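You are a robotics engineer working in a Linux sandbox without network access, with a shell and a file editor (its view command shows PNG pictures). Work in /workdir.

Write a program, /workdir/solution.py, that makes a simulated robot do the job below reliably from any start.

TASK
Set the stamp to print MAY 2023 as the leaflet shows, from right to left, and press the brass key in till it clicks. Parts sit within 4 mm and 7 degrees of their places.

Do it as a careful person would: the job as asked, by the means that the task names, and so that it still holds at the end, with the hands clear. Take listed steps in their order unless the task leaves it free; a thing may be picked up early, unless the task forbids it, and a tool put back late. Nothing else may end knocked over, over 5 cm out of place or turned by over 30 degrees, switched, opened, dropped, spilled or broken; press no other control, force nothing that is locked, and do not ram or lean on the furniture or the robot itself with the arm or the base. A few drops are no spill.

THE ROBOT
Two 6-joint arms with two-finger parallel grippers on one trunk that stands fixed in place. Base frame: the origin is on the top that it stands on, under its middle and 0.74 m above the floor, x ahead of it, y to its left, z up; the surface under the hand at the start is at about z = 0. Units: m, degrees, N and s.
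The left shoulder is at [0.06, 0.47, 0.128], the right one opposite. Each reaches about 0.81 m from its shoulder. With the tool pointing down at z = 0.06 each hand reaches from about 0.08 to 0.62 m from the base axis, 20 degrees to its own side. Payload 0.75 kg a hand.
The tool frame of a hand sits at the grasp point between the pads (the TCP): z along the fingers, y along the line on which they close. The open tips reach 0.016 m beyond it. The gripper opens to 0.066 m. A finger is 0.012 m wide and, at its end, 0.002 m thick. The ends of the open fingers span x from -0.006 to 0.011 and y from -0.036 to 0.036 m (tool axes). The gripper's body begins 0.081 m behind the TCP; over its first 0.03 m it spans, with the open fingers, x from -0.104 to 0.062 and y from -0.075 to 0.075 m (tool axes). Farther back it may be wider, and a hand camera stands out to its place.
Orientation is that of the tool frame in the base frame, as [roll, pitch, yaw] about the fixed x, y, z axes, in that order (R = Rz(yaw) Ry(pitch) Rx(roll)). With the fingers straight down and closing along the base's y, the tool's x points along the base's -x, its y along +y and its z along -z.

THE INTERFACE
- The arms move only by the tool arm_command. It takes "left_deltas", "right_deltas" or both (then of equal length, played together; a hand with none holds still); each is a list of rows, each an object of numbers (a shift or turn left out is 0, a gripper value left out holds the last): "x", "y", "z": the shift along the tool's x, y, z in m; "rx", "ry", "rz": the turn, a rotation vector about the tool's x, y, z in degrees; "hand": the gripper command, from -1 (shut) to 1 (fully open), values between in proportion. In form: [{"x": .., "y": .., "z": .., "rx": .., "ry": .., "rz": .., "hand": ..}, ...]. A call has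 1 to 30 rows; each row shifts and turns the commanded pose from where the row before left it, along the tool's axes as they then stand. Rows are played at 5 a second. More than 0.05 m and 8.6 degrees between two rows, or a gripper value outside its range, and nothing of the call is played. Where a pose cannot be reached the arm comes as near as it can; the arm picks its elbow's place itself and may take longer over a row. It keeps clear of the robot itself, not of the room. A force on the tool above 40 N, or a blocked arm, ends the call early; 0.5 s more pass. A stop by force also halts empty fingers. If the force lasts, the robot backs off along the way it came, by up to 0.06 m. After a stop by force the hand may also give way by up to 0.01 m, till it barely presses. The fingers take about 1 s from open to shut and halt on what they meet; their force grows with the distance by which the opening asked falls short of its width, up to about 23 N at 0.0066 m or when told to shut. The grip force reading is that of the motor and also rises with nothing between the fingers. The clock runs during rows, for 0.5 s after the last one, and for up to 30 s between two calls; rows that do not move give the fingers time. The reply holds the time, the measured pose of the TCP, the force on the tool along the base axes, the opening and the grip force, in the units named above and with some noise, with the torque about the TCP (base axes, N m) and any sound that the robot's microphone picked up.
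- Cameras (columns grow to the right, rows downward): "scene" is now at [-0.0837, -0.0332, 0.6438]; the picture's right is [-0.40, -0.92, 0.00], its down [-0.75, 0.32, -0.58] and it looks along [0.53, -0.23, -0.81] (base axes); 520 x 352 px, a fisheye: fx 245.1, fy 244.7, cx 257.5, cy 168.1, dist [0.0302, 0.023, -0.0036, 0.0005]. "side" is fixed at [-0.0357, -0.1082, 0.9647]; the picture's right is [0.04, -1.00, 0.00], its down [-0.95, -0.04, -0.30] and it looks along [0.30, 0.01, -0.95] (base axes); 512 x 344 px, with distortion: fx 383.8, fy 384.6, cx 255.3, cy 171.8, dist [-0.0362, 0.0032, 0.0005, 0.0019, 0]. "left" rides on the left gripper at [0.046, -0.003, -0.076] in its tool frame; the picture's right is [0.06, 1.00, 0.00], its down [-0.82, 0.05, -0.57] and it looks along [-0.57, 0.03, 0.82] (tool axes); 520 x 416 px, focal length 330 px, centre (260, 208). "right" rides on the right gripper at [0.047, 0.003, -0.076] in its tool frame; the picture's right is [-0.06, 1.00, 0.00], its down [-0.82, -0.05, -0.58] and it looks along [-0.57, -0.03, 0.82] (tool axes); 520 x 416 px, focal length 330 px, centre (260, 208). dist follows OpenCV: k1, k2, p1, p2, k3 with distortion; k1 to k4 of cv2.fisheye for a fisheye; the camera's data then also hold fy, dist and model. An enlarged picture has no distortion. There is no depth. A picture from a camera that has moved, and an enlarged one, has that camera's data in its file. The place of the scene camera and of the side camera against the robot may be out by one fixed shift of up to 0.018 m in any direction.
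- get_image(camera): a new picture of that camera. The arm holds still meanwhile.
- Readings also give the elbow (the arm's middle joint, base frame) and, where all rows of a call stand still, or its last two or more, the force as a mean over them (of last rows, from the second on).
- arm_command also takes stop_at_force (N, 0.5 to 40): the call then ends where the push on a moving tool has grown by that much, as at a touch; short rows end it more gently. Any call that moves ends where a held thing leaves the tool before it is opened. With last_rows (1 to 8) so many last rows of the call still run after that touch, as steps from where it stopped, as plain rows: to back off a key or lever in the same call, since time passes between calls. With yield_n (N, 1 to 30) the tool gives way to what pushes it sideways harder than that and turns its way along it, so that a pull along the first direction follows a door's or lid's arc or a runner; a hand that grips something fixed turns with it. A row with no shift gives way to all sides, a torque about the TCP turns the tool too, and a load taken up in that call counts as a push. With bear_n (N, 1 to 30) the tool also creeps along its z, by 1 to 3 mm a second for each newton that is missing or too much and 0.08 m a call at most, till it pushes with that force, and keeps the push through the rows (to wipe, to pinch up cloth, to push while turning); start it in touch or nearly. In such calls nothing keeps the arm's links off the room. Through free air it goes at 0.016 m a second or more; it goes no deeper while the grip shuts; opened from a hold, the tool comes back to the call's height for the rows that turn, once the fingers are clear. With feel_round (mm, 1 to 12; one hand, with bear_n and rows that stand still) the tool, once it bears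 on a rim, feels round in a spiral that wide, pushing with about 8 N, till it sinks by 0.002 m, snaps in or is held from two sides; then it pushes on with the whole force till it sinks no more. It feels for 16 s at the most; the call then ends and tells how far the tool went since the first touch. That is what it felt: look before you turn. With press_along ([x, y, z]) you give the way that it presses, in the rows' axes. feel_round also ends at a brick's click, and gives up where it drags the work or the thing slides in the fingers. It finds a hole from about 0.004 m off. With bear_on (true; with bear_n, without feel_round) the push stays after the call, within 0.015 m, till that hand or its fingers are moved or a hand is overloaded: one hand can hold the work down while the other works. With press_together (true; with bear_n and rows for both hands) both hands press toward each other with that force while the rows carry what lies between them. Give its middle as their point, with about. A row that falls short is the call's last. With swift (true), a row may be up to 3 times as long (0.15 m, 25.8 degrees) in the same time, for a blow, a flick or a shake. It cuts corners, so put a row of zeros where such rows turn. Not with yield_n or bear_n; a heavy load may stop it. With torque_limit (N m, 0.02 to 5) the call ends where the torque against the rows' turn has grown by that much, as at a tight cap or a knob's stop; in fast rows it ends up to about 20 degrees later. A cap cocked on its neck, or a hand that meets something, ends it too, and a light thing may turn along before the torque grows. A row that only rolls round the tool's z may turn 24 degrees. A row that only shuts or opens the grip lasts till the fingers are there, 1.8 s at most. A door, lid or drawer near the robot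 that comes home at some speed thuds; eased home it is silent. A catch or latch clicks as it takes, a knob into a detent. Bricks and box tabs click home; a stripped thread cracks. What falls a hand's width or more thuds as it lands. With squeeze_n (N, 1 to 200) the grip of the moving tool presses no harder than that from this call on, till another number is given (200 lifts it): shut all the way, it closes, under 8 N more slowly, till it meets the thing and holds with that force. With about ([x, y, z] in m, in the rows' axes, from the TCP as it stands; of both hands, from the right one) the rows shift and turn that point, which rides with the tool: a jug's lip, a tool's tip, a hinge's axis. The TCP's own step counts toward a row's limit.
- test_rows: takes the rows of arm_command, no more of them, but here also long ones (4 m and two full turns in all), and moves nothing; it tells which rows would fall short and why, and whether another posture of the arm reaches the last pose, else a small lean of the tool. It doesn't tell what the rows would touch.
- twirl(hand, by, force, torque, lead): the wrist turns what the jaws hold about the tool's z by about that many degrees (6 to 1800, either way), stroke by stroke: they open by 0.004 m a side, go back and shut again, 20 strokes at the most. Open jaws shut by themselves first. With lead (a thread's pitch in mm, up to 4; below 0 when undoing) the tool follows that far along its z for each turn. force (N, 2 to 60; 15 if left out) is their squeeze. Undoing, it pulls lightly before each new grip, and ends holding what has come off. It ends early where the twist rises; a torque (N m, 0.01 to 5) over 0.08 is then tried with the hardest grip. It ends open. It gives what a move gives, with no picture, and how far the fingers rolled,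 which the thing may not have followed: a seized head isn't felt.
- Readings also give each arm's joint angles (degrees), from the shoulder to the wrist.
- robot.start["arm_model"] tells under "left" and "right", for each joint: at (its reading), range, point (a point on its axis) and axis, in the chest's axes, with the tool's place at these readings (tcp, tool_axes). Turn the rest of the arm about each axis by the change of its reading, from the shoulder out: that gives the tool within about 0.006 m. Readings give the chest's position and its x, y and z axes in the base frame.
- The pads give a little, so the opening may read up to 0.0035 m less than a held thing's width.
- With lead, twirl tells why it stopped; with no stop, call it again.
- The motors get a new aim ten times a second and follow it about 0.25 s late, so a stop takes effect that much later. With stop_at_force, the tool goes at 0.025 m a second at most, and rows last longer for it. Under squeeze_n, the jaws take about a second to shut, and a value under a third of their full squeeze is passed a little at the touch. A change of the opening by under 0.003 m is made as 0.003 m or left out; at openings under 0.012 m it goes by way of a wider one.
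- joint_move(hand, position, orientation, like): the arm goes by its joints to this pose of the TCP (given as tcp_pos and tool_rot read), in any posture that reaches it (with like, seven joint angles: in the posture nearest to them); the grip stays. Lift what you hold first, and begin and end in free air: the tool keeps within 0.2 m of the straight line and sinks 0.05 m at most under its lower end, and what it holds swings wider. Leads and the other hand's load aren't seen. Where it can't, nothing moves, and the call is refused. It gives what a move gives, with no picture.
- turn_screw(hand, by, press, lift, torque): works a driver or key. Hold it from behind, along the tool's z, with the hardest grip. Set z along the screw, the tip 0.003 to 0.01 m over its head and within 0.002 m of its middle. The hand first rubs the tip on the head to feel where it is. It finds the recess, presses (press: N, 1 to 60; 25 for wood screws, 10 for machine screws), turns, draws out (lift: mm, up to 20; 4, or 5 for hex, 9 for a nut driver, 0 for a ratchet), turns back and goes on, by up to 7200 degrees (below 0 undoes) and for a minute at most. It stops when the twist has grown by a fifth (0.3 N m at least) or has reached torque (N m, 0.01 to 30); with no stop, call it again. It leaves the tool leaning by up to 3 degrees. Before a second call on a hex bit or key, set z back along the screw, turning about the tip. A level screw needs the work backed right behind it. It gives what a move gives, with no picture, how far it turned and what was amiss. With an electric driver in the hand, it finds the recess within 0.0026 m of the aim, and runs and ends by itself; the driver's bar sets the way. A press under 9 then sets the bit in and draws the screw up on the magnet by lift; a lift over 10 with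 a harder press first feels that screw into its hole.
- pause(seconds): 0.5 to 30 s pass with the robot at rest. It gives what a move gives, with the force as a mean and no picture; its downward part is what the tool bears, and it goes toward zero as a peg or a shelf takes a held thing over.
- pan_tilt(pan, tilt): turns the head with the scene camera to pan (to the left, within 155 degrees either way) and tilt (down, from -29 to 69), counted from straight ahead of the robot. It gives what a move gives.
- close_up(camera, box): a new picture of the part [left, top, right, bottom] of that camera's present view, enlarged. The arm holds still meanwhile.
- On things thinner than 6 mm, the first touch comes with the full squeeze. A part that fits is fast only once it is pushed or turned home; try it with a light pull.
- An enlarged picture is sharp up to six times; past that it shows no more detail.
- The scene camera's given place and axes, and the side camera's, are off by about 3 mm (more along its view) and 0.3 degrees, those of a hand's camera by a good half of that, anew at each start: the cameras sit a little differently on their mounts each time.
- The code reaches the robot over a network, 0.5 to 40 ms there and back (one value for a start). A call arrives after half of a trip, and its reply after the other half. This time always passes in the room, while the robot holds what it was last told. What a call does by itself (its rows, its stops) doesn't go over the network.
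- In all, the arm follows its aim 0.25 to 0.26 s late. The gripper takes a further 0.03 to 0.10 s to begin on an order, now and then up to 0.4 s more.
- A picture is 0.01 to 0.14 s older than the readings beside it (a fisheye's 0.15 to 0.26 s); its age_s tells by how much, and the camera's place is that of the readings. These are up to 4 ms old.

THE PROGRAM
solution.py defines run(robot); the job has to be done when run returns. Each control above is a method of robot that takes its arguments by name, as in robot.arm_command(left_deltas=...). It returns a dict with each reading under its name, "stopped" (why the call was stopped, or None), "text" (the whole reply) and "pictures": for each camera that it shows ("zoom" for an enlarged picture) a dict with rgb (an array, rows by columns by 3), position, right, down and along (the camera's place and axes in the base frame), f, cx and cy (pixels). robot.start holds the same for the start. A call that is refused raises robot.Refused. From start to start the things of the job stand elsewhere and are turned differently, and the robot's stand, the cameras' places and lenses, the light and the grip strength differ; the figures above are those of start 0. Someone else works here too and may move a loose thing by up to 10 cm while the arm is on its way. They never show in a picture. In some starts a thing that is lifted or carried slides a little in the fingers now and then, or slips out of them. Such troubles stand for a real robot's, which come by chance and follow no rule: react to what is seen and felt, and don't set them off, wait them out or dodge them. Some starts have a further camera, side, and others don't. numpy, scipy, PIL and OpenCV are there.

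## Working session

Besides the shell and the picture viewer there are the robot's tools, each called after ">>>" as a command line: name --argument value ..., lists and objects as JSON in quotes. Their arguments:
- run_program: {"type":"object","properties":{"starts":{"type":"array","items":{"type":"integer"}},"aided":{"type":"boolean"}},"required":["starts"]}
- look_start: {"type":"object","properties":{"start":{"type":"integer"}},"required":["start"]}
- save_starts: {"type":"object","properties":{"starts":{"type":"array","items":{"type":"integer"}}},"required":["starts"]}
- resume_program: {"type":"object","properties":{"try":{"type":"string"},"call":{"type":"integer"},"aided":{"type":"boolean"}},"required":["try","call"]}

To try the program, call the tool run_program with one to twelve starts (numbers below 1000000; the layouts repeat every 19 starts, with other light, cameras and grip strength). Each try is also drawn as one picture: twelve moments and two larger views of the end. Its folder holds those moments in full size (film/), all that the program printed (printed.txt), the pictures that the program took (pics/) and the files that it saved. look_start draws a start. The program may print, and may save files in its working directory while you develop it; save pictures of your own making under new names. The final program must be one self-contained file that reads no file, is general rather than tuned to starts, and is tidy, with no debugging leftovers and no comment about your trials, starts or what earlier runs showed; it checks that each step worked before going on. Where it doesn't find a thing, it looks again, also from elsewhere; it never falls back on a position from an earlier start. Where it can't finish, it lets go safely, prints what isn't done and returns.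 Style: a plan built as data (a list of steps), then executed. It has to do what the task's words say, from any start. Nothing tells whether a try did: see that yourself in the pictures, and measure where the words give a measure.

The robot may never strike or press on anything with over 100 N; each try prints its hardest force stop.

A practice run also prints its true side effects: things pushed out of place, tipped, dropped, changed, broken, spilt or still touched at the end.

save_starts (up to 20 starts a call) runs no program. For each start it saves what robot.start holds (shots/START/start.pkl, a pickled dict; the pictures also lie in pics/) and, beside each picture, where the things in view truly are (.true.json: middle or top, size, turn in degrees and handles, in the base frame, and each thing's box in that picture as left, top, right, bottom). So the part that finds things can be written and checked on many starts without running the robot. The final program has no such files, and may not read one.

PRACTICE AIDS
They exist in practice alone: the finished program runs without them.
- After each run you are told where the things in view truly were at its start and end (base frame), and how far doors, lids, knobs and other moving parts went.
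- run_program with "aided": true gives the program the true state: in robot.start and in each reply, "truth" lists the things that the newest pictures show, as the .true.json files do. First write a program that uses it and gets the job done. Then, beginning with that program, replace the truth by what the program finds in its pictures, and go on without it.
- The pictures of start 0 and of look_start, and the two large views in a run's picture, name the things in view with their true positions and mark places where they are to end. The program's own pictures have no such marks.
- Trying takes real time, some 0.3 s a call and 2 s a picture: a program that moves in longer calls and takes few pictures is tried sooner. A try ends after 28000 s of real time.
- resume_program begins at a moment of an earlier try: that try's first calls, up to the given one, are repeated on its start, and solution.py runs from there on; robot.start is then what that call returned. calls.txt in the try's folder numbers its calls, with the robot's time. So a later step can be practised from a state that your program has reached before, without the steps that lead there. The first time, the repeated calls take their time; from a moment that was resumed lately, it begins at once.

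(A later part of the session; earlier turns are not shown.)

```bash
cd /workdir/dev; cat p0_head.py p1_geometry.py p2_view.py p3_bench.py
```

```text
"""Sets the month stamp to MAY 2023, from right to left, and locks it with the brass key."""
import copy
import itertools
from collections import namedtuple

import cv2
import numpy as np
from numpy.lib.stride_tricks import sliding_window_view
from scipy.spatial.transform import Rotation
# ---------------------------------------------------------------- geometry

MM = 0.001
DEG = np.pi / 180
X, Y, Z = np.eye(3)
inverse = np.linalg.inv


def pose(place=(0, 0, 0), axes=None):
    T = np.eye(4)
    T[:3, 3] = place
    if axes is not None:
        T[:3, :3] = axes
    return T


def turn(vector):
    return cv2.Rodrigues(np.array(vector, float))[0]


def turn_vector(R):
    return Rotation.from_matrix(R).as_rotvec()


def spin(axis, angles):
    """Poses turned about the x, y or z axis (0, 1 or 2), one for each angle."""
    T = np.tile(np.eye(4), np.shape(angles) + (1, 1))
    i, j = (axis + 1) % 3, (axis + 2) % 3
    T[..., i, i] = T[..., j, j] = np.cos(angles)
    T[..., j, i], T[..., i, j] = np.sin(angles), -np.sin(angles)
    return T


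def carry(T, points):
    """Points of the frame T (or of each of many) in the outer frame."""
    turned = np.asarray(points) @ np.swapaxes(T[..., :3, :3], -1, -2)
    return turned + (T[:3, 3] if T.ndim == 2 else T[..., None, :3, 3])


def shifted(T, by):
    return pose(by) @ T


def nudged(T, twist):
    """T shifted, and turned about its own origin, along the outer axes."""
    return pose(T[:3, 3] + twist[:3], turn(twist[3:]) @ T[:3, :3])


def twist_between(A, B):
    """The twist that nudges A to B."""
    return np.r_[B[:3, 3] - A[:3, 3], turn_vector(B[:3, :3] @ A[:3, :3].T)]


def unit(v):
    return v / np.maximum(np.linalg.norm(v, axis=-1, keepdims=True), 1e-12)


def lever(offset):
    """Takes a twist about one point to the same twist about a point at this offset."""
    A = np.eye(6)
    A[:3, 3:] = np.cross(np.eye(3), offset).T
    return A


def spread(mm, degrees):
    """Covariance of a twist from its standard deviations."""
    return np.diag(np.r_[np.ones(3) * mm * MM, np.ones(3) * degrees * DEG] ** 2)


def penalty(value, least, ample):
    """A cost that is 0 from ample upward, 1 at least and endless below that."""
    return np.where(value < least, np.inf, np.maximum((ample - value) / (ample - least), 0) ** 2)


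class Box:
    def __init__(self, T, size):
        self.T, self.half = T, np.array(size, float) / 2

    def moved(self, T):
        return Box(T @ self.T, 2 * self.half)

    def distance(self, points):
        """Signed distance of points from the box."""
        d = np.abs(carry(inverse(self.T), points)) - self.half
        return np.linalg.norm(np.maximum(d, 0), axis=-1) + np.minimum(d.max(-1), 0)

    def crossing(self, starts, ends, grow=0.0):
        """At which fractions of the way from starts to ends a line enters and leaves the box."""
        back = inverse(self.T)
        origin = carry(back, starts)
        rays = carry(back, ends) - origin
        rays[np.abs(rays) < 1e-9] = 1e-9
        a, b = (-self.half - grow - origin) / rays, (self.half + grow - origin) / rays
        return np.minimum(a, b).max(-1), np.maximum(a, b).min(-1)

    def hides(self, eye, points):
        """Which points lie behind or in the box, seen from the eye."""
        enter, leave = self.crossing(eye, points, -0.4 * MM)
        return (enter < leave) & (enter < 1) & (leave > 0)

    def height_over(self, ground):
        """The height of the box's top over points of the table, or 0 beside it."""
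        enter, leave = self.crossing(ground, ground + Z)
        return np.where(enter < leave, leave, 0)

    def corners(self):
        return carry(self.T, np.array(list(itertools.product((-1, 1), repeat=3))) * self.half)


def slab(x, y, z, T=np.eye(4)):
    """The box that spans these ranges (in mm) of the frame T."""
    span = np.array([x, y, z], float) * MM
    return Box(T @ pose(span.mean(1)), np.abs(span[:, 1] - span[:, 0]))


# ---------------------------------------------------------------- pictures and edge fitting

ANY, WARMER, BRIGHTER = 0, 1, 2     # what lies on an edge's inner side, if that is known
FAINT = 0.04        # the contrast of an edge that just shows
Edges = namedtuple("Edges", "points along kind")
Fit = namedtuple("Fit", "T information support")


def edges_of(segments, step):
    """Samples segments (start, end, kind); the inner side is on the left, seen from outside."""
    points, along, kind = [], [], []
    for a, b, k in segments:
        n = max(2, round(np.linalg.norm(b - a) / step))
        points.append(a + ((np.arange(n) + 0.7) / (n + 0.4))[:, None] * (b - a))
        along.append(np.tile(unit(b - a), (n, 1)))
        kind.append(np.full(n, k))
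    return Edges(np.vstack(points), np.vstack(along), np.concatenate(kind))


def only(edges, keep):
    return Edges(*(a[keep] for a in edges))


class View:
    """A picture without distortion, and the pose T of its camera."""

    def __init__(self, picture, T=None):
        self.rgb = np.asarray(picture["rgb"])
        self.f = picture["f"]
        self.centre = np.array([picture["cx"], picture["cy"]]) - 0.5
        self.size = np.array(self.rgb.shape[1::-1])
        self.T = camera_pose(picture) if T is None else T
        self.log = np.log(cv2.GaussianBlur(self.rgb.astype(np.float32), (0, 0), 0.9) + 25)
        self.blind = np.zeros(self.rgb.shape[:2], np.uint8)

    @property
    def eye(self):
        return self.T[:3, 3]

    def around(self, point, radius, step):
        """The part of the picture round a point, at this many metres per pixel."""
        patch = copy.copy(self)
        zoom = self.depth(point) / self.f / step
        patch.size = np.full(2, 2 * round(radius / step) + 1)
        corner = self.project(point) * zoom - patch.size // 2
        patch.f, patch.centre = self.f * zoom, self.centre * zoom - corner

        def cut(image, **border):
            return cv2.warpAffine(image, np.c_[np.eye(2) * zoom, -corner], patch.size, **border)
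        patch.log = cut(cv2.GaussianBlur(self.log, (0, 0), 0.5 / zoom), borderMode=cv2.BORDER_REPLICATE)
        patch.blind = cut(self.blind, borderValue=1)
        return patch

    def depth(self, points):
        return (np.asarray(points) - self.eye) @ self.T[:3, 2]

    def project(self, points):
        c = (np.asarray(points) - self.eye) @ self.T[:3, :3]
        return c[..., :2] / np.maximum(c[..., 2:], 1e-3) * self.f + self.centre

    def on_level(self, pixels, z):
        """Where the rays of these pixels meet the height z."""
        c = (np.asarray(pixels, float) - self.centre) / self.f
        rays = c @ self.T[:3, :2].T + self.T[:3, 2]
        return self.eye + rays * ((z - self.eye[2]) / np.minimum(rays[..., 2:], -1e-3))

    def shows(self, pixels, border=3):
        inside = ((pixels >= border) & (pixels < self.size - 1 - border)).all(-1)
        at = np.clip(np.round(pixels), 0, self.size - 1).astype(int)
        return inside & (self.blind[at[..., 1], at[..., 0]] == 0)

    def sample(self, pixels, image=None):
        grid = np.asarray(pixels, np.float32)
        image = self.log if image is None else image
        flat = grid.reshape(-1, grid.shape[-2], 2)
        values = cv2.remap(image, flat, None, cv2.INTER_LINEAR, borderMode=cv2.BORDER_REPLICATE)
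        return values.reshape(grid.shape[:-1] + image.shape[2:])

    def trace(self, T, edges, screens=()):
        """The edges of a thing at T that show: the edges, their places, pixels and inward normals."""
        points = carry(T, edges.points)
        pixels = self.project(points)
        keep = self.shows(pixels) & (self.depth(points) > 0.02)
        for box in screens:
            keep[keep] = ~box.hides(self.eye, points[keep])
        edges, points, pixels = only(edges, keep), points[keep], pixels[keep]
        d = unit(self.project(points + 1e-4 * edges.along @ T[:3, :3].T) - pixels)
        return edges, points, pixels, np.stack([d[:, 1], -d[:, 0]], 1)

    def contrast(self, pixels, normals, kind, offsets):
        """Edge strength across each normal, at these offsets from its pixel."""
        at = pixels[:, None] + offsets[:, None] * normals[:, None]
        step = self.sample(at + normals[:, None]) - self.sample(at - normals[:, None])
        choices = [np.linalg.norm(step, axis=-1) / 1.7, step[..., 0] - step[..., 2], step.mean(-1)]
        return np.maximum(np.choose(kind[:, None], choices), 0)

    def nearest_edges(self, pixels, normals, kind, reach):
        """Offset and strength of the best edge along each normal; near ones are favoured."""
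        step = max(0.5, reach / 20)
        offsets = np.arange(-reach - step, reach + 1.5 * step, step)
        g = self.contrast(pixels, normals, kind, offsets)
        a, b, c = g[:, :-2], g[:, 1:-1], g[:, 2:]
        merit = np.where((b >= a) & (b > c), np.sqrt(b), 0) * np.exp(-(offsets[1:-1] / reach) ** 2)
        at = np.arange(len(g)), merit.argmax(1)
        a, b, c = a[at], b[at], c[at]
        offset = offsets[1:-1][at[1]] + 0.5 * step * np.clip((a - c) / np.minimum(a - 2 * b + c, -1e-6), -1, 1)
        return offset, np.where(merit[at] > 0, b, 0)


def camera_pose(picture):
    axes = np.array([picture["right"], picture["down"], picture["along"]]).T
    return pose(picture["position"], Rotation.from_matrix(axes).as_matrix())


def align(views, T, model, covariance, reaches, expected=None):
    """Moves a thing from the pose T until its edges lie on those in the pictures.

    model(view, T) gives its edges and what may hide them; covariance is that of its expected pose, as a twist.
    """
    expected, prior = T if expected is None else expected, inverse(covariance)
    information, support = np.zeros((6, 6)), 0.0
    for reach in reaches:
        rows, misses, weights = [], [], []
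        for view in views:
            edges, points, pixels, normals = view.trace(T, *model(view, T))
            if len(points) == 0:
                continue
            offset, strength = view.nearest_edges(pixels, normals, edges.kind, reach)
            slant = ((pixels - view.centre) * normals).sum(1) / view.f
            g = np.c_[normals, -slant] @ view.T[:3, :3].T * (view.f / view.depth(points))[:, None]
            rows.append(np.c_[g, np.cross(points - T[:3, 3], g)])
            misses.append(offset)
            weights.append(np.clip(strength / FAINT - 0.5, 0, 1))
        if not rows:
            break
        J, miss, weight = np.vstack(rows), np.concatenate(misses), np.concatenate(weights)
        scale, twist = max(0.6, reach / 4), np.zeros(6)
        for width in (3 * scale, 2 * scale, scale, scale, scale):
            w = weight / (1 + ((miss - J @ twist) / width) ** 2) ** 2 / (2 * scale) ** 2
            information = (J.T * w) @ J
            twist = np.linalg.solve(information + prior, (J.T * w) @ miss - prior @ twist_between(expected, T))
        support = np.mean(weight * (np.abs(miss - J @ twist) < 2 * scale))
        T = nudged(T, twist)
    return Fit(T, information, support)


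def best_shift(view, T, model, reach):
    """The shift in the picture, up to reach pixels, at which a thing's edges match best."""
    edges, _, pixels, normals = view.trace(T, *model(view, T))
    if len(pixels) == 0:
        return np.zeros(2)
    offsets = np.arange(-1.5 * reach, 1.5 * reach + 1)
    g = np.minimum(view.contrast(pixels, normals, edges.kind, offsets), 0.2)
    g = cv2.GaussianBlur(g, (0, 1), max(1.0, reach / 15))
    steps = np.linspace(-reach, reach, 41)
    shifts = np.stack(np.meshgrid(steps, steps), -1).reshape(-1, 2)
    at = np.round(normals @ shifts.T - offsets[0]).astype(int)
    score = np.take_along_axis(g, at, 1).sum(0) * (1 - 0.1 * (shifts ** 2).sum(1) / reach ** 2)
    return shifts[score.argmax()]


# ---------------------------------------------------------------- the slate and the holder
# The bench frame has its origin on the table under the holder's middle, x away from the robot, y to the left.

SLATE = slab((-80, 140), (-270, 270), (0, 14))
LABEL = slab((62.5, 108), (-60.4, 60.4), (14, 14.2))
CRADLE = slab((-27.6, 27.6), (-83.7, 83.7), (14, 21.8))
SLATE_TOP, FLOOR, RAIL_TOP = 14 * MM, 34 * MM, 45 * MM
CHANNEL_END = 66.95 * MM
LEAFLET_LEAN = 27 * DEG
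HOLDER = [slab((-19, 19), (-75, 75), (14, 34)),
          *(slab((s * 11, s * 14.7), (-71.4, 71.4), (34, 45)) for s in (1, -1)),
          *(slab((-12, 12), (s * 68, s * 71.4), (34, 45)) for s in (1, -1))]


def rim(box, side, kind):
    """The segments round a box's top (side 1) or foot (side -1)."""
    corners = carry(box.T, np.array([[-1, -1, side], [1, -1, side], [1, 1, side], [-1, 1, side]]) * box.half)
    return [(corners[i], corners[(i + 1) % 4], kind) for i in range(4)]


def outline(box, eye):
    """The segments round a flat box as the eye sees it."""
    return [foot if np.cross(top[1] - top[0], eye - top[0])[2] < 0 else top
            for top, foot in zip(rim(box, 1, WARMER), rim(box, -1, WARMER))]


def slate_segments(eye):
    return [(b, a, kind) for a, b, kind in outline(SLATE, eye)] + rim(LABEL, 1, BRIGHTER) + outline(CRADLE, eye)


def rail_segments():
    return rim(slab((-14.7, 14.7), (-71.4, 71.4), (44, 45)), 1, ANY) + rim(slab((-11.3, 11.3), (-68.4, 68.4), (44, 45)), 1, ANY)


def bench_model(screens=(), rails=False):
    def model(view, T):
        segments = slate_segments(carry(inverse(T), view.eye)) + (rail_segments() if rails else [])
        return edges_of(segments, 4 * MM), [box.moved(T) for box in HOLDER + list(screens)]
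    return model


def short_edges(view, T, model):
    """Those edges of the bench that tell where it lies along its length, and what may hide them."""
    edges, screens = model(view, T)
    return only(edges, np.abs(edges.along[:, 0]) > 0.5), screens


def short_match(view, T, edges, screens):
    """The share of the short edges that the picture bears out; a handful of points counts little."""
    shown, _, pixels, normals = view.trace(T, edges, screens)
    if len(pixels) == 0:
        return 0.0
    contrast = view.contrast(pixels, normals, shown.kind, np.array([-1.0, 0, 1])).max(1)
    return np.minimum(contrast / (3 * FAINT), 1).sum() / (len(pixels) + 4)


def locate_bench(view, covariance, screens):
    """The pose of the bench in a hand's picture that expects it at the origin."""
    doubt = np.diag(lever(view.eye) @ covariance @ lever(view.eye).T)
    blur = view.f * np.sqrt(doubt[:3].sum() / 0.2 ** 2 + doubt[3:].sum())
    coarse, fine, origin = bench_model(screens), bench_model(screens, rails=True), np.eye(4)
    best = Fit(origin, np.zeros((6, 6)), 0.0)
    if blur < 5:
        best = align([view], align([view], origin, coarse, covariance, [8, 5]).T, fine, covariance, [3, 2, 2], origin)
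    lead = 0.2 if best.support > 0.3 else 0
    starts = itertools.product((0, -15 * MM, 15 * MM), (0, -4 * DEG, 4 * DEG)) if blur > 15 else [(0, 0)]
    for nearer, roll in starts:
        if best.support > 0.8 - lead:
            break
        T = view.T @ pose(-nearer * Z) @ spin(2, roll) @ inverse(view.T)
        across, down = best_shift(view, T, coarse, min(2 * blur + 20, 70)) / view.f
        T = view.T @ pose(axes=turn([-down, across, 0])) @ inverse(view.T) @ T
        T = align([view], T, coarse, covariance, [16, 10, 6, 4]).T
        short, play = short_edges(view, T, fine), 3 * MM + 4 * np.sqrt(covariance[1, 1])
        slides = [T @ pose(y * Y) for y in np.arange(-play, play, 0.75 * MM)]
        fit = align([view], max(slides, key=lambda T: short_match(view, T, *short)), fine, covariance, [3, 2, 2], origin)
        fit = fit._replace(support=min(fit.support, short_match(view, fit.T, *short)))
        if fit.support > best.support + lead:
            best = fit
    return best


def level_of(place):
    """Height of what a loose thing lies on at this place."""
    return np.where((np.abs(place[..., :2] - SLATE.T[:2, 3]) < SLATE.half[:2]).all(-1), SLATE_TOP, 0.0)


def grid(xs, ys, z):
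    return np.stack(np.broadcast_arrays(xs[:, None], ys[None], z), -1)


def find_slate(view):
    """The rough pose of the bench frame, from the grey patch on the wooden table."""
    step = 4 * MM
    xs, ys = np.arange(-0.1, 0.7, step), np.arange(-0.7, 0.7, step)
    colour = view.sample(view.project(grid(xs, ys, SLATE_TOP)))
    grey = np.clip((0.25 - colour[..., 0] + colour[..., 2]) / 0.15, -1, 1)
    span = np.arange(-80, 81) * step
    best = []
    for yaw in np.arange(-30, 31, 2) * DEG:
        d = SLATE.distance(carry(spin(2, -yaw), grid(span, span, 0)) + SLATE.T[:3, 3])
        pattern = ((d < 0) * 1.0 - 3 * ((d > 0) & (d < 0.025))).astype(np.float32)
        _, score, _, (j, i) = cv2.minMaxLoc(cv2.filter2D(grey, -1, pattern))
        best.append((score, xs[i], ys[j], yaw))
    _, x, y, yaw = max(best)
    return pose([x, y, 0]) @ spin(2, yaw) @ pose(-SLATE.T[:3, 3] * [1, 1, 0])


def slate_tint(view):
    """The colour of the slate in a picture, less its brightness, or None where too little of it shows."""
    points = grid(np.arange(-70, 135, 8) * MM, np.arange(-260, 265, 8) * MM, SLATE_TOP)
    pixels = view.project(points)
    clear = view.shows(pixels) & (CRADLE.distance(points) > 0.03) & (LABEL.distance(points) > 0.005)
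    if clear.sum() < 150:
        return None
    colours = view.sample(pixels)[clear]
    return np.median(colours - colours.mean(1, keepdims=True), 0)


def find_leaflet(view):
    """The leaning leaflet as a box, from the line along which its white foot meets the table; or None."""
    xs, ys = np.arange(0.135, 0.4, 2 * MM), np.arange(-0.45, 0.45, 4 * MM)
    colour = view.sample(view.project(grid(xs, ys, 0.0)))
    slate = np.median(view.sample(view.project(grid(xs - 0.2, ys[50:-50], SLATE_TOP))).mean(-1))
    white = (colour[..., 0] - colour[..., 2] < 0.28) & (colour.mean(-1) > slate + 0.15)
    white = cv2.morphologyEx(np.uint8(white), cv2.MORPH_OPEN, np.ones((2, 5)))
    x, y = xs[white.argmax(0)][white.any(0)], ys[white.any(0)]
    lines = [(np.abs(x - k * y - at) < 3 * MM, k, at) for k in np.arange(-0.4, 0.4, 0.01) for at in xs]
    on, slope, at = max(lines, key=lambda line: line[0].sum() * (0.6 - line[2]))
    if on.sum() < 40:
        return None
    ends = np.percentile(y[on], [3, 97])
    foot = pose([at + slope * ends.mean(), ends.mean(), 0]) @ spin(2, -np.arctan(slope))
    half = (np.ptp(ends) / 2 + 0.025) / MM
    return slab((-2, 300), (-half, half), (-20, 330), foot @ spin(1, LEAFLET_LEAN))


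def robot_boxes(base):
    """The camera mast and the feet of the arms, for a base frame at this pose."""
    boxes = [slab((-42, 42), (-40, 40), (0, 60), base), slab((-60, 32), (-28, 28), (0, 450), base @ spin(1, -11 * DEG))]
    for (x, y), radius, height in [((0, 0), 56, 20), *((foot, *step) for foot in ((0.06, 0.47), (0.06, -0.47))
                                                       for step in ((104, 25), (68, 170)))]:
        boxes += [slab((-radius, radius), (-0.42 * radius, 0.42 * radius), (0, height),
                       base @ pose([x, y, 0]) @ spin(2, yaw)) for yaw in np.arange(4) * np.pi / 4]
    return boxes


class Terrain:
    """The heights of things on the table, widened by a margin, within the room that the arms may use."""
    STEP, MARGIN = 4 * MM, 3

    def __init__(self, boxes, base):
        self.corner = base[:2, 3] - [0.1, 0.6]
        ground = grid(self.corner[0] + np.arange(0, 0.9, self.STEP), self.corner[1] + np.arange(0, 1.2, self.STEP), 0)
        heights = np.zeros(ground.shape[:2], np.float32)
        for box in boxes:
            (i, j), (k, l) = self.cells(box.corners()).min(0), self.cells(box.corners()).max(0) + 1
            heights[i:k, j:l] = np.maximum(heights[i:k, j:l], box.height_over(ground[i:k, j:l]))
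        heights[[0, -1]] = heights[:, [0, -1]] = 1
        self.heights = cv2.dilate(heights, cv2.getStructuringElement(cv2.MORPH_ELLIPSE, (2 * self.MARGIN + 1,) * 2))

    def cells(self, points):
        return np.clip(np.round((points[..., :2] - self.corner) / self.STEP), 0, [224, 299]).astype(int)

    def headroom(self, tips, points):
        """How far these points of the hand stay above everything, for each pose of its tip."""
        points = carry(tips, points)
        cells = self.cells(points)
        return (points[..., 2] - self.heights[cells[..., 0], cells[..., 1]]).min(-1)
```

```bash
cd /workdir/dev; cat p4_parts.py p5_hand.py dbg.py x1.py build.py ed.py
```

```text
# ---------------------------------------------------------------- telling the parts apart
# A part's frame is at its middle: x toward the top of its character, z out of the printing face.

DEPTH, BLOCK_HEIGHT, PLAIN_HEIGHT, RELIEF = 20 * MM, 24.8 * MM, 21 * MM, 1.2 * MM
WIDTHS = {"M": 21, "A": 18, "Y": 16, "2": 14, "0": 14, "3": 12, "J": 12, "N": 20, "U": 18, "4": 16,
          "spacer": 9, "key": 14}
PLAIN = ("spacer", "key")
ROW = ("M", "A", "Y", "spacer", "2", "0", "2", "3", "key")
SIZES = {name: np.array([DEPTH, width * MM, PLAIN_HEIGHT if name in PLAIN else BLOCK_HEIGHT])
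         for name, width in WIDTHS.items()}
SQUARE_TURNS = np.round(Rotation.create_group("O").as_matrix())
CORNERS = np.array(list(itertools.product((-1, 1), repeat=3)))
BOX_EDGES = np.array([(a, b) for a, b in itertools.combinations(CORNERS, 2) if np.sum(a != b) == 1])

# The raised characters as the blocks show them (mirrored), one cell to a millimetre.
TYPEFACE = {
    "MAY203": """
    ..+++++.......+####.. .......++++....... .+++++..+++++++. .....++++++... ......++++.... .....+++++..
    ..#####.......####+.. .......####....... ..###...+#####+. ...+########.. ...+######+... ...#######..
    ...####+.....+####... .......####+...... ...##....####... ..+###+...##.. ..+###..###+.. ..+##+...#..
    ...#####.....#####... ......+#####...... ...+#....###+... ..####....+#.. ..###+..####.. ..###....#+.
    ...#####+....#####... ......###+##...... ....#+..####.... ..###+........ .+###+..+###+. ..###.......
    ...#####+...+#####... ......###+.#+..... ....##..###+.... ..####........ .####+..+####. ..###+......
    ...###++#...###+##... .....+###..##..... .....#+####..... ..+###........ .####...+####. ..+###+.....
    ...###+.#+.+###.+#... .....###+..+#+.... .....#####+..... ...###+....... .####+..+####. ...#####....
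    ...###..+#.###+.+#... ....+####..+#+.... ......####...... ....###....... .####+..+####. ..+###++....
    ...###..+#####..+#... ....+#########.... ......####...... .....+##...... .####...+####. ..###.......
    ...###...####+..+#... ....####++++##+... ......###+...... ......+##..... .####+..+####. .+##+.......
    ...###...+###+..+#... ...+###+.....#+... ......###+...... .......+##+... .+###+..+###+. .###+.....+.
    ...###....###...+#... ...####......##... ......###+...... ........+##+.. ..####..+###.. .+###....+#.
    ...###....##+...+#... ...####......+#+.. ......####...... .+##########.. ..+###..###... ..###+...##.
    ..+####+..+#...+###.. ..#####+....+###.. ....++####+..... .+##########+. ...+######.... ..+#######+.
    .+#####+...+...++++.. ..++++++....++++.. ....+++++++..... ..++++++++++.. .....+++...... ....+++++...
    """,
    "JNU4": """
    .+######.... ..#+++#+.....+++++.. .+++++...+####+++. ...+##+.........
    .+#####+.... ..+###+.....+#####.. .+####....+#####+. ...+###+........
    ...###+..... ....#+.....+####+... ...#+......+###... ...+####........
    ...###+..... ....#.....+#####+... ...#+......+###... ...+#####.......
    ...###+..... ....#.....######+... ...#+......+###... ...+#####+......
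    ...###+..... ....#....####++#+... ...#+......+###... ...+###++#+.....
    ...###+..... ....#...####+.+#.... ...#+......+###... ...+###+.+#.....
    ...###+..... ....#..+###+...#.... ...#+......+###... ...+###+..+#....
    ...###+..... ....#++###+....#.... ...#+......+###... ...+###+...#+...
    ...###+..... ....######.....#.... ...#+......+###... ...+###+...+#+..
    ...###+..... ....#####......#.... ...#+......+###... ..############..
    ...###+..... ....####+......#.... ...#+......+###... ..############+.
    ...###+..++. ....###+.......#.... ...+#.....+####... ..+###########..
    ...+###..#+. ....##+.......+#+... ....##+..+####+... ...+###+........
    ....######+. ....##.......+###+.. .....########+.... ...+###+........
    .....++#++.. ....+........++++#.. ......+++#++...... ....+#+.........
    """,
}
GLYPHS = {name: np.pad(np.float32([[".+#".index(cell) / 2 for cell in row] for row in art.split()[i::len(names)]]),
                       ((2, 2), (0, 0)))
          for names, art in TYPEFACE.items() for i, name in enumerate(names)}

# Every box that a part at rest presents, and the parts and square turns that give it.
SHAPES = {}
for _name, _R in itertools.product(SIZES, SQUARE_TURNS):
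    SHAPES.setdefault(tuple(np.abs(_R) @ SIZES[_name]), []).append((_name, _R))

GLARE = np.log(200)      # metal that is brighter than this shows no colour of its own
Face = namedtuple("Face", "normal area roughness colour")


class Part:
    def __init__(self, name, T, score=0.0):
        self.name, self.T, self.score = name, T, score
        self.size = SIZES[name]
        self.odds = {name: 0.0}     # by name, how far the best reading as that part falls behind this one
        self.handled = False        # whether the fingers have shown which way round it is
        self.reversible = name in PLAIN     # whether either end will do for its top

    @property
    def place(self):
        return self.T[:3, 3]

    @property
    def box(self):
        return Box(self.T, self.size)

    @property
    def upright(self):
        return (abs(self.T[2, 2]) if self.reversible else self.T[2, 2]) > 0.7

    def reorient(self, R):
        """Takes the part, still resting where it is, to be turned by R in its own frame."""
        lowest = self.box.corners()[:, 2].min()
        self.T = self.T @ pose(axes=R)
        self.T[2, 3] += lowest - self.box.corners()[:, 2].min()

    def recall(self, earlier):
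        """A plain part looks the same several ways round: it keeps the way in which the fingers left it."""
        if self.name in PLAIN and earlier.name == self.name and earlier.handled:
            turns = SQUARE_TURNS[SQUARE_TURNS[:, 1, 1] != 0]
            likeness = (self.T[:3, :3] @ turns * earlier.T[:3, :3]).sum((1, 2))
            if likeness.max() > 2.2:
                self.reorient(turns[likeness.argmax()])
                self.handled, self.reversible = True, earlier.reversible


def facing(size, eye):
    """Which edges of a box show from an eye given in the box's frame."""
    middles = BOX_EDGES.mean(1)
    graze = 0.05 * np.linalg.norm(eye, axis=-1)[..., None, None]
    return ((middles != 0) & (middles * eye[..., None, :] > size / 2 + graze)).any(-1)


def box_model(size, screens=()):
    def model(view, T):
        shown = BOX_EDGES[facing(size, carry(inverse(T), view.eye))] * size / 2
        return edges_of([(a, b, ANY) for a, b in shown], 1.2 * MM), screens
    return model


def edge_maps(view, count):
    """For count directions, how much each pixel looks like a sharp edge that runs that way."""
    sharp = view.log - cv2.GaussianBlur(view.log, (0, 0), 3)
    dx, dy = (cv2.Sobel(sharp, -1, *order, scale=1 / 8) for order in ((1, 0), (0, 1)))
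    maps = []
    for angle in np.arange(count) * np.pi / count:
        across = np.linalg.norm(dy * np.cos(angle) - dx * np.sin(angle), axis=-1)
        along = np.linalg.norm(dx * np.cos(angle) + dy * np.sin(angle), axis=-1)
        strength = np.maximum(across - 1.5 * along, 0)
        maps.append(np.where(view.blind, 0, strength / (strength + 0.015) - 0.3))
    return np.array(maps, np.float32)


def rough_boxes(view, point, reach):
    """For each shape, its best pose within reach of a point: (score, shape, pose), the best first."""
    step, count = 0.7 * MM, 16
    patch = view.around(point, reach + 28 * MM, step)
    span = round(reach / step)
    shifts = np.stack(np.meshgrid(*[np.arange(-span, span + 1)] * 2), -1)
    windows = sliding_window_view(edge_maps(patch, count), shifts.shape[:2], (1, 2))
    middle = patch.project(point)
    found = []
    for shape, level in itertools.product(SHAPES, (0.0, SLATE_TOP)):
        size = np.array(shape)
        places = patch.on_level(middle + shifts, level + size[2] / 2)
        gap = SLATE.distance(places * [1, 1, 0] + [0, 0, SLATE_TOP - 1 * MM])
        allowed = gap < 1 * MM if level else gap > size[:2].min() / 2 - 2 * MM
        if not allowed.any():
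            continue
        poses = pose(places[span, span]) @ spin(2, np.arange(-45, 45, 6) * DEG)
        ends = patch.project(carry(poses, BOX_EDGES.reshape(-1, 3) * size / 2)).reshape(-1, 12, 2, 2)
        shown = facing(size, (inverse(poses) @ np.r_[patch.eye, 1])[:, :3])
        run = ends[:, :, 1] - ends[:, :, 0]
        way = np.round(np.arctan2(run[..., 1], run[..., 0]) / np.pi * count).astype(int) % count
        at = ends[:, :, :1] + np.linspace(0.1, 0.9, 5)[:, None] * run[:, :, None] - span
        at = np.clip(np.round(at), 0, np.array(windows.shape[2:0:-1]) - 1).astype(int)
        weight = shown * np.linalg.norm(run, axis=-1) * step / 5
        score = np.einsum("ye,yesij->yij", weight.astype(np.float32), windows[way[..., None], at[..., 1], at[..., 0]])
        yaw, i, j = np.unravel_index(np.where(allowed, score, -1).argmax(), score.shape)
        found.append((score[yaw, i, j], shape, pose(places[i, j], poses[yaw, :3, :3])))
    return sorted(found, key=lambda f: -f[0])


def edge_score(view, T, size, screens):
    """How well a box's edges lie on edges of the picture; a perfect match of 0.1 m of edge counts 1."""
    edges, points, pixels, normals = view.trace(T, *box_model(size, screens)(view, T))
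    if len(points) < 10:
        return -1.0
    scale = view.f / view.depth(T[:3, 3])
    width = max(0.3 * MM * scale, 0.7)
    offset, strength = view.nearest_edges(pixels, normals, edges.kind, 2 * width)
    match = strength / (strength + 0.04) * np.exp(-0.5 * (offset / width) ** 2)
    length = np.linalg.norm(view.project(points + 1.2 * MM * edges.along @ T[:3, :3].T) - pixels, axis=1) / scale
    return np.sum(length * (match - 0.3)) / 0.07


def fit_resting(view, T, size, screens, play):
    """The pose of a box that lies flat, from a pose T that is good to about play mm."""
    reaches = np.maximum(np.array([min(play + 0.5, 1.6), 0.9, 0.6]) * MM * view.f / view.depth(T[:3, 3]), 1.5)
    doubt = spread([play, play, 0.15], [0.2, 0.2, 2 + 2 * play])
    return align([view], T, box_model(size, screens), doubt, reaches).T


def glyph_poses(view, point, reach):
    """For each character, the pose of the standing block within reach of a point that matches it best."""
    span = np.arange(1, -1.001, -1 / round(reach / MM + 10)) * round(reach / MM + 10) * MM
    best = {}
    for level, yaw in itertools.product((0.0, SLATE_TOP), np.arange(0, 360, 6) * DEG):
        z = level + BLOCK_HEIGHT + RELIEF
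        frame = pose(view.on_level(view.project(point), z)) @ spin(2, yaw)
        places = carry(frame, grid(span, span, 0))
        ink = -view.sample(view.project(places)).mean(-1)
        for name, glyph in GLYPHS.items():
            match = cv2.matchTemplate(ink, glyph[1:-1, 1:-1], cv2.TM_CCOEFF_NORMED)
            _, score, _, (j, i) = cv2.minMaxLoc(match)
            place = (places[i, j] + places[i + 17, j + glyph.shape[1] - 3]) / 2
            if level_of(place) == level and score > best.get((name, level), (0.5,))[0]:
                best[name, level] = score, name, pose(place - (RELIEF + BLOCK_HEIGHT / 2) * Z, frame[:3, :3])
    return sorted(best.values(), key=lambda b: -b[0])


def faces_of(view, T, size, screens):
    """The faces of a box that show: normal, area as seen (1 for 20 mm square), roughness and colour."""
    eye = carry(inverse(T), view.eye)
    for axis, side in itertools.product(range(3), (-1, 1)):
        normal = side * np.eye(3)[axis]
        slant = normal @ unit(eye - normal * size / 2)
        if slant < 0.12:
            continue
        spans = [[side * s / 2] if k == axis else np.arange(1.5 * MM - s / 2, s / 2 - 1.4 * MM, MM)
                 for k, s in enumerate(size)]
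        points = carry(T, np.stack(np.meshgrid(*spans, indexing="ij"), -1).squeeze())
        pixels = view.project(points)
        seen = view.shows(pixels) & ~np.any([box.hides(view.eye, points) for box in screens], 0)
        if seen.mean() > 0.2:
            colour = view.sample(pixels)
            detail = np.linalg.norm(colour - cv2.GaussianBlur(colour, (0, 0), 2.5), axis=-1)[seen]
            area = slant * seen.mean() * size.prod() / size[axis] / DEPTH ** 2
            yield Face(normal, area, np.mean(detail / (detail + 0.1)), np.median(colour[seen], 0))


def glyph_match(view, name, T):
    """Correlation of a block's printing face with its character."""
    glyph = cv2.resize(GLYPHS[name][1:-1, 1:-1], None, fx=2, fy=2)
    xs, ys = ((n + 1 - 2 * np.arange(n + 2)) * 0.25 * MM for n in glyph.shape)
    ink = -view.sample(view.project(carry(T, grid(xs, ys, BLOCK_HEIGHT / 2 + 0.7 * RELIEF)))).mean(-1)
    return cv2.matchTemplate(ink, glyph, cv2.TM_CCOEFF_NORMED).max()


def colour_doubt(name, faces):
    """How badly the colours of the plain faces suit brass, steel or wood."""
    doubts = []
    for face in faces:
        red, green, blue = face.colour
        yellow, warm = 2 * green - red - blue, red - blue
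        if name == "key":
            doubts.append((0.22 - yellow) / 0.08 * (face.colour.min() < GLARE))
        elif name == "spacer":
            doubts.append((warm - 0.22) / 0.15)
        else:
            doubts.append(max((yellow - 0.18) / 0.08, (0.3 - warm) / 0.15))
    return np.average(np.clip(doubts + [0], 0, 1), weights=[face.area for face in faces] + [0.01])


def readings(view, T, size, options, screens):
    """Scores a box at T as each of the options, which are a part's name and its square turn in the box."""
    edges, faces = edge_score(view, T, size, screens), list(faces_of(view, T, size, screens))
    for name, R in options:
        part = Part(name, T @ pose(axes=R), edges)
        plain = [face for face in faces if name in PLAIN or face.normal @ R[:, 2] < 0.5]
        for face in faces:
            if any(face is other for other in plain):
                part.score -= 1.5 * face.area * max(face.roughness - 0.2, 0)
            else:
                inked = min(face.roughness - 0.5, 0)
                part.score += face.area * (2 * (glyph_match(view, name, part.T) - 0.6) + inked)
        part.score -= 0.6 * colour_doubt(name, plain)
        if name not in PLAIN and R[2, 2] < 0.5:
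            part.score -= 0.15 * (R[2, 2] < -0.5) + 0.05 * (name not in ROW)
        part.score -= 0.2 * (name in PLAIN and abs(R[2, 0]) > 0.5)
        yield part


def scored(view, name, T, screens=()):
    """The named part at T, with a score for how well the picture bears that out."""
    return next(readings(view, T, SIZES[name], [(name, np.eye(3))], screens))


def identify(view, point, reach, screens):
    """The likeliest part within reach of a point, or None."""
    boxes = [(tuple(SIZES[name]), T, 0.4) for _, name, T in glyph_poses(view, point, reach)[:4]]
    rough = rough_boxes(view, point, reach)
    for names, count in (("key",), 4), (("spacer",), 4), (GLYPHS, 10):
        boxes += [(shape, T, 3) for _, shape, T in rough if SHAPES[shape][0][0] in names][:count]
    parts, near = [], [SLATE] + [box for box in screens if box.distance(point) < 0.1]
    for shape, T, play in boxes:
        T = fit_resting(view, T, np.array(shape), near, play)
        core = carry(T, CORNERS * (np.array(shape) / 2 - 3 * MM))
        if all(box.distance(core).min() > 0 for box in near):
            parts += readings(view, T, np.array(shape), SHAPES[shape], near)
    parts.sort(key=lambda part: part.score)
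    if not parts or parts[-1].score < 0.15:
        return None
    parts[-1].odds = {part.name: part.score - parts[-1].score for part in parts}
    return parts[-1]


def cover(mask, view, box):
    """Marks in a mask where a box shows."""
    corners = box.corners()
    corners = corners[view.depth(corners) > 0.01]
    if len(corners):
        cv2.fillConvexPoly(mask, cv2.convexHull(np.int32(np.clip(view.project(corners), -1e4, 1e4))), 1)


def stray_edges(view, screens):
    """The sharp edges of a picture that the bench does not explain, as a tensor of their direction."""
    ground = view.on_level(np.stack(np.meshgrid(*(np.arange(n) for n in view.size)), -1), SLATE_TOP)
    image = view.log.copy()
    on_label = LABEL.distance(ground) < 2 * MM
    letter = round(4.5 * MM * view.f / abs(view.depth(LABEL.T[:3, 3]))) | 1
    image[on_label] = cv2.morphologyEx(image, cv2.MORPH_CLOSE, np.ones((min(letter, 31),) * 2))[on_label]
    image -= cv2.GaussianBlur(image, (0, 0), 3)
    slope = np.stack([cv2.Sobel(image, -1, *order, scale=1 / 8) for order in ((1, 0), (0, 1))], -1)
    tensor = np.einsum("ijca,ijcb->ijab", slope, slope)
    power = np.trace(tensor, axis1=2, axis2=3)
    grain = max(0.006 ** 2, 3 * np.median(power))
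    tensor *= (np.clip(power / grain - 1, 0, 3) / 3 / (power + 1e-12))[..., None, None]
    known = view.blind.copy()
    for box in screens:
        cover(known, view, box)
    for a, b, _ in rim(SLATE, 1, ANY) + rim(SLATE, -1, ANY) + rim(LABEL, 1, ANY):
        line = np.linspace(a, b, 20)
        cv2.polylines(known, [np.int32(view.project(line[view.depth(line) > 0.02]))], False, 1, 3)
    tensor[cv2.dilate(known, np.ones((9, 9))) > 0] = 0
    return tensor.reshape(*power.shape, 4)


def corner_strength(tensor, width):
    """How much edges run two ways within about this many pixels."""
    a, b, _, c = np.moveaxis(cv2.GaussianBlur(tensor, (0, 0), width, borderType=cv2.BORDER_CONSTANT), -1, 0)
    return (a + c) / 2 - np.hypot((a - c) / 2, b)


def loose_parts(views, screens):
    """The parts that these pictures show, apart from the things that are given as screens."""
    tensors = [stray_edges(view, screens) for view in views]
    widths = [9 * MM * view.f / view.depth(view.on_level(view.size / 2, 0)) for view in views]
    strengths = [corner_strength(*pair) for pair in zip(tensors, widths)]
    found = []
    for _ in range(5 * len(views)):
        k = np.argmax([strength.max() for strength in strengths])
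        _, strength, _, pixel = cv2.minMaxLoc(strengths[k])
        if strength < 0.04:
            break
        spot = views[k].on_level(pixel, level_of(views[k].on_level(pixel, 20 * MM)) + 12 * MM)
        view = min(views, key=lambda v: np.abs(v.project(spot) - v.size / 2).max())
        part = identify(view, spot, 16 * MM, screens + [part.box for part in found])
        spent = [Box(pose(spot), [10 * MM] * 3)]
        if part:
            found.append(part)
            spent.append(Box(part.T, part.size + 5 * MM))
        for k, view in enumerate(views):
            mask = np.zeros(tensors[k].shape[:2], np.uint8)
            for box in spent:
                cover(mask, view, box)
            if mask.any():
                tensors[k][mask > 0] = 0
                strengths[k] = corner_strength(tensors[k], widths[k])
    return found


# ---------------------------------------------------------------- the gripper
# The tip frame has the tool's axes and lies between the ends of the fingers.

TIP = pose([3.3 * MM, 0, 15.8 * MM])
FULL_OPENING, PAD = 66 * MM, 0.75 * MM
HOVER = 100 * MM        # height of the tip between one place and the next


def grip_for(opening):
    return float(np.clip(2 * opening / FULL_OPENING - 1, -1, 1))


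def raised(tips):
    """The poses from which the hand comes straight down to these."""
    tips = tips.copy()
    tips[..., 2, 3] = np.maximum(tips[..., 2, 3], HOVER)
    return tips


def finger_section(back, opening, side):
    """The corners of a finger this far behind its end: inner and outer on the -x side, outer and inner on the +x side."""
    inner = opening / 2 + PAD
    outer = inner + 2.3 * MM + 0.34 * back
    low, high = -5.15 * MM - 0.15 * back, 5.15 * MM + 0.235 * back
    return np.array([[low, inner, -back], [low, outer, -back], [high, outer, -back], [high, inner, -back]]) * [1, side, 1]


def finger_points(opening, backs):
    """Points along the edges of both fingers, these many mm behind their ends."""
    sections = [finger_section(back * MM, opening, side) for back in backs for side in (1, -1)]
    return np.vstack(sections + [section[1:3].mean(0) for section in sections])


# The lowest edges of the gripper's body, of its camera and of the wrist.
BODY = np.vstack([finger_points(34 * MM, (42, 58, 75)),
                  [(x * MM, y * MM, z * MM) for x, z, half in ((-36, -97, 75), (36, -97, 75), (-72, -97, 24), (-107, -97, 24),
                                                               (-107, -135, 24), (60, -92, 14), (66, -125, 14))
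                   for y in np.linspace(-half, half, half // 12 + 1)]])

LOADED_HAND = np.vstack([BODY, finger_points(FULL_OPENING, (0, 30)), CORNERS * 12 * MM])


def finger_model(opening):
    segments = []
    for side in (1, -1):
        end, root = finger_section(0, opening, side), finger_section(25 * MM, opening, side)
        chain = [root[0], end[0], end[3], end[2], root[2]][::side]
        segments += [(a, b, BRIGHTER) for a, b in zip(chain, chain[1:])]
    return lambda view, T: (edges_of(segments, 0.7 * MM), ())


def hide_fingers(view, tip, opening):
    """Marks the fingers as blind spots of a hand's picture."""
    for side in (1, -1):
        corners = np.vstack([finger_section(back, opening, side) for back in (0, 75 * MM)])
        cv2.fillConvexPoly(view.blind, cv2.convexHull(np.int32(view.project(carry(tip, corners)))), 1)
    view.blind = cv2.dilate(view.blind, np.ones((round(0.012 * view.f) | 1,) * 2))


def fit_held(view, tip, held, screens):
    """Where the picture shows a held part in the tip frame.

    One picture tells little of its distance, so it is taken to have slid straight down, if at all,
    unless another pose matches clearly better.
    """
    screens = [box.moved(inverse(tip)) for box in screens if box.distance(tip[:3, 3]) < 30 * MM]
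    view = copy.copy(view)
    view.T = inverse(tip) @ view.T
    up = np.r_[tip[2, :3], 0, 0, 0]

    def refit(twist, doubt):
        T = align([view], nudged(held.T, twist), box_model(held.size, screens), doubt, [6, 4, 2, 2]).T
        return scored(view, held.name, T, screens)

    def merit(part):
        slide = twist_between(held.T, part.T)
        return part.score - 30 * np.linalg.norm((slide - 0.8 * (slide @ up) * up) * [1, 1, 1, 0, 0.005, 0])
    stayed = refit(np.zeros(6), spread([0.1, 0.3, 0.1], [0.5, 1, 0.5]) + np.outer(up, up) * MM ** 2)
    if stayed.score > held.score - 0.05:
        return stayed
    slides = itertools.product(np.arange(-6, 7, 3) * MM, [0], np.arange(-9, 13, 3) * MM, [0], np.arange(-24, 25, 12) * DEG, [0])
    slid = max((refit(np.array(twist), spread([0.4, 0.3, 0.4], [0.5, 5, 0.5]) + np.outer(up, up) * MM ** 2) for twist in slides), key=merit)
    return slid if merit(slid) > merit(stayed) + 0.1 else stayed
import pickle,time,traceback,resource
np.set_printoptions(precision=1,suppress=True,linewidth=200)
U6=np.array([1000]*3+[57.3]*3);LOG=[];MOVES=[];STATE={'n':0,'t':0,'truth':None,'holder':None};OUT=open('dbg.txt','w')
_print=print
def say(*a): _print(f"[{STATE['t']:.0f}s #{STATE['n']}]",*a,file=OUT,flush=True)
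def print(*a): say('PRINT',*a);_print(*a)
NAMES={'letter m':'M','letter a':'A','letter y':'Y','figure two':'2','figure zero':'0','figure three':'3','letter j':'J','letter n':'N','letter u':'U','figure four':'4','blank spacer':'spacer','locking key':'key'}
def true_of(name,near):
    c=[(np.array(t['centre'])-STATE['holder'],t) for t in STATE['truth'] or [] if NAMES.get(t['name'].replace(' block',''))==name and STATE['holder'] is not None]
    if not c: return ''
    p,t=min(c,key=lambda x:np.linalg.norm(x[0]-near))
    return f"ERR {(near-p+[0,0,0 if name in PLAIN or t.get('tilt',0)>45 else .0006])*1e3} tilt {t.get('tilt')} yaw {t.get('yaw')}"
class Spy:
    def __init__(s,r): s._r=r
    def __getattr__(s,k):
        f=getattr(s._r,k)
        if k in('start','Refused'): return f
        def g(**kw):
            r=f(**kw);STATE['n']+=1;STATE['t']=r.get('t',STATE['t'])
            if r.get('truth'):
                STATE['truth']=r['truth']
                for t in r['truth']:
                    if t['name']=='type holder': STATE['holder']=np.array(t['centre'])*[1,1,0]
                    if 'four' in t['name'] and STATE['holder'] is None: STATE['holder']=np.array(t['centre'])*[1,1,0]-[.03,.235,0]
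            if r.get('stopped'): say('STOPPED',r['stopped'])
            if r.get('heard'): say('HEARD',k,r['heard'])
            return r
        return g
def wrap(owner,name,after):
    f=getattr(owner,name) if owner else globals()[name]
    def g(*a,**k):
        n=STATE['n'];r=f(*a,**k);after(r,n,*a,**k);return r
    g.__name__=name
    if owner: setattr(owner,name,g)
    else: globals()[name]=g
def _see(v,n,arm,screens=(),held=None):
    LOG.append(dict(n=STATE['n'],side=arm.side,T=v.T,tip=arm.tip,opening=arm.opening,held=held and (held.name,held.T),score=held and held.score,tint=arm.tint,screens=[(b.T,b.half) for b in screens],truth=STATE['truth'],holder=STATE['holder']))
def _zoom(v,n,arm,view,point,r): LOG[-1].setdefault('zooms',[]).append((v.T,v.f,v.centre,point))
def _loc(f,n,view,cov,screens):
    d=twist_between(view.T,inverse(f.T)@view.T)*U6
    if 0<f.support<.6 or abs(d[:3]).max()>2: say('  locate',round(f.support,2),d)
def _settle(ok,n,arm,goal,*a,**k):
    if STATE['n']-n>5 or not ok: say('  settle',ok,STATE['n']-n,twist_between(arm.tip,goal)*U6)
def _ins(p,n,job,arm,part,near): say('inspect',arm.side,part.name,'->',p.name,round(p.score,2),'up',p.T[2,:3],p.place*1e3,'moved',(p.place-part.place)*1e3,{k:round(float(v),2) for k,v in p.odds.items() if -.4<v<0},true_of(p.name,p.place))
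def _held(p,n,view,tip,held,screens):
    w=tip@p.T;LOG[-1]['fit']=p.T
    say('  held',p.name,f'{held.score:.2f}>{p.score:.2f}','slid',(twist_between(held.T,p.T)*U6)[[0,1,2,4]],'at',w[:3,3]*1e3,'lean',round(np.arctan2(tip[2,0],-tip[2,2])/DEG),true_of(p.name,w[:3,3]))
def _open(r,n,arm,o):
    if o==0: say('  shut',arm.side,arm.opening,arm.reply[arm.side+'_grasp_force'])
def _follow(r,n,arm,*a): MOVES.append(dict(n=STATE['n'],t=STATE['t'],side=arm.side,aim=arm.aim,joints=arm.joints,tip=arm.tip,cmd=arm.tip_at(arm.aim+SAG),force=arm.force))
wrap(Arm,'see',_see);wrap(Arm,'zoom',_zoom);wrap(None,'locate_bench',_loc);wrap(Arm,'settle',_settle);wrap(Job,'inspect',_ins);wrap(None,'fit_held',_held);wrap(Arm,'open_to',_open);wrap(Arm,'follow',_follow)
wrap(Arm,'bear',lambda r,n,arm,f,goal:say('  bear',twist_between(goal,arm.tip)*U6,'F',arm.force))
wrap(Arm,'can_visit',lambda ok,n,arm,goal,*a:ok or say('  cannot visit',arm.joints_for(goal)/DEG))
wrap(Job,'check_last',lambda p,n,job,arm:say('CHECK',p.name,round(p.score,2),twist_between(job.slot_at(p.name),p.T)*U6 if hasattr(job,'slot_at') else twist_between(job.placed[-1].T,p.T)*U6,true_of(p.name,p.place)))
wrap(Job,'survey',lambda r,n,job,*a:say('survey',' '.join(f'{p.name}{"" if p.upright else "~"}({p.place[0]*1e3:.0f},{p.place[1]*1e3:.0f}|{p.score:.2f})' for p in job.loose)))
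wrap(Job,'calibrate',lambda r,n,job,side:say('calibrated',side,job.active.errors[:6]/DEG,job.active.errors[6:12]*U6,twist_between(inverse(job.active.mounts[0])@TIP,job.active.fingers)*U6))
PLAN=[(t,getattr(Job,f.__name__),*a) for t,f,*a in PLAN]
_run=run
def run(robot):
    t=time.time()
    try: _run(Spy(robot))
    finally:
        pickle.dump(LOG,open('log.pkl','wb'));pickle.dump(MOVES,open('moves.pkl','wb'));print('sim',round(STATE['t']),'calls',STATE['n'],'real',round(time.time()-t),'cpu',round(time.process_time()),'MB',resource.getrusage(0).ru_maxrss//1024)
def _planner(self,part):
    slot=Part(part.name,pose([0,58.05*MM,FLOOR+10.5*MM]));slot.reversible=part.reversible
    return Planner(self.arms, slot, self.terrain(part), self.obstacles(part))
_planner.__name__='planner';Job.planner=_planner
def _key(self):
    self.placed.append(Part('3',pose([0,45.05*MM,FLOOR+12.4*MM])));self.set_part('key')
_key.__name__='key_only';Job.key_only=_key
PLAN=PLAN[:4]+[("key",Job.key_only),("press",Job.lock),("away",Job.finish)]
import glob,sys
src=''.join(open(f).read() for f in sorted(glob.glob('/workdir/dev/p[0-9]_*.py')))
for f in sys.argv[1:]: src+='\n\n'+open('/workdir/dev/'+f).read()
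open('/workdir/solution.py','w').write(src)
compile(src,'solution.py','exec')
def sub(f,a,b):
    s=open(f).read(); assert s.count(a)==1,(f,a[:60],s.count(a)); open(f,'w').write(s.replace(a,b))
def swap(f,start,end,new):
    """replace from start marker up to (not including) end marker"""
    s=open(f).read(); assert s.count(start)==1,(f,start,s.count(start)); i=s.index(start); j=s.index(end,i+1) if end else len(s)
    open(f,'w').write(s[:i]+new+s[j:])
```

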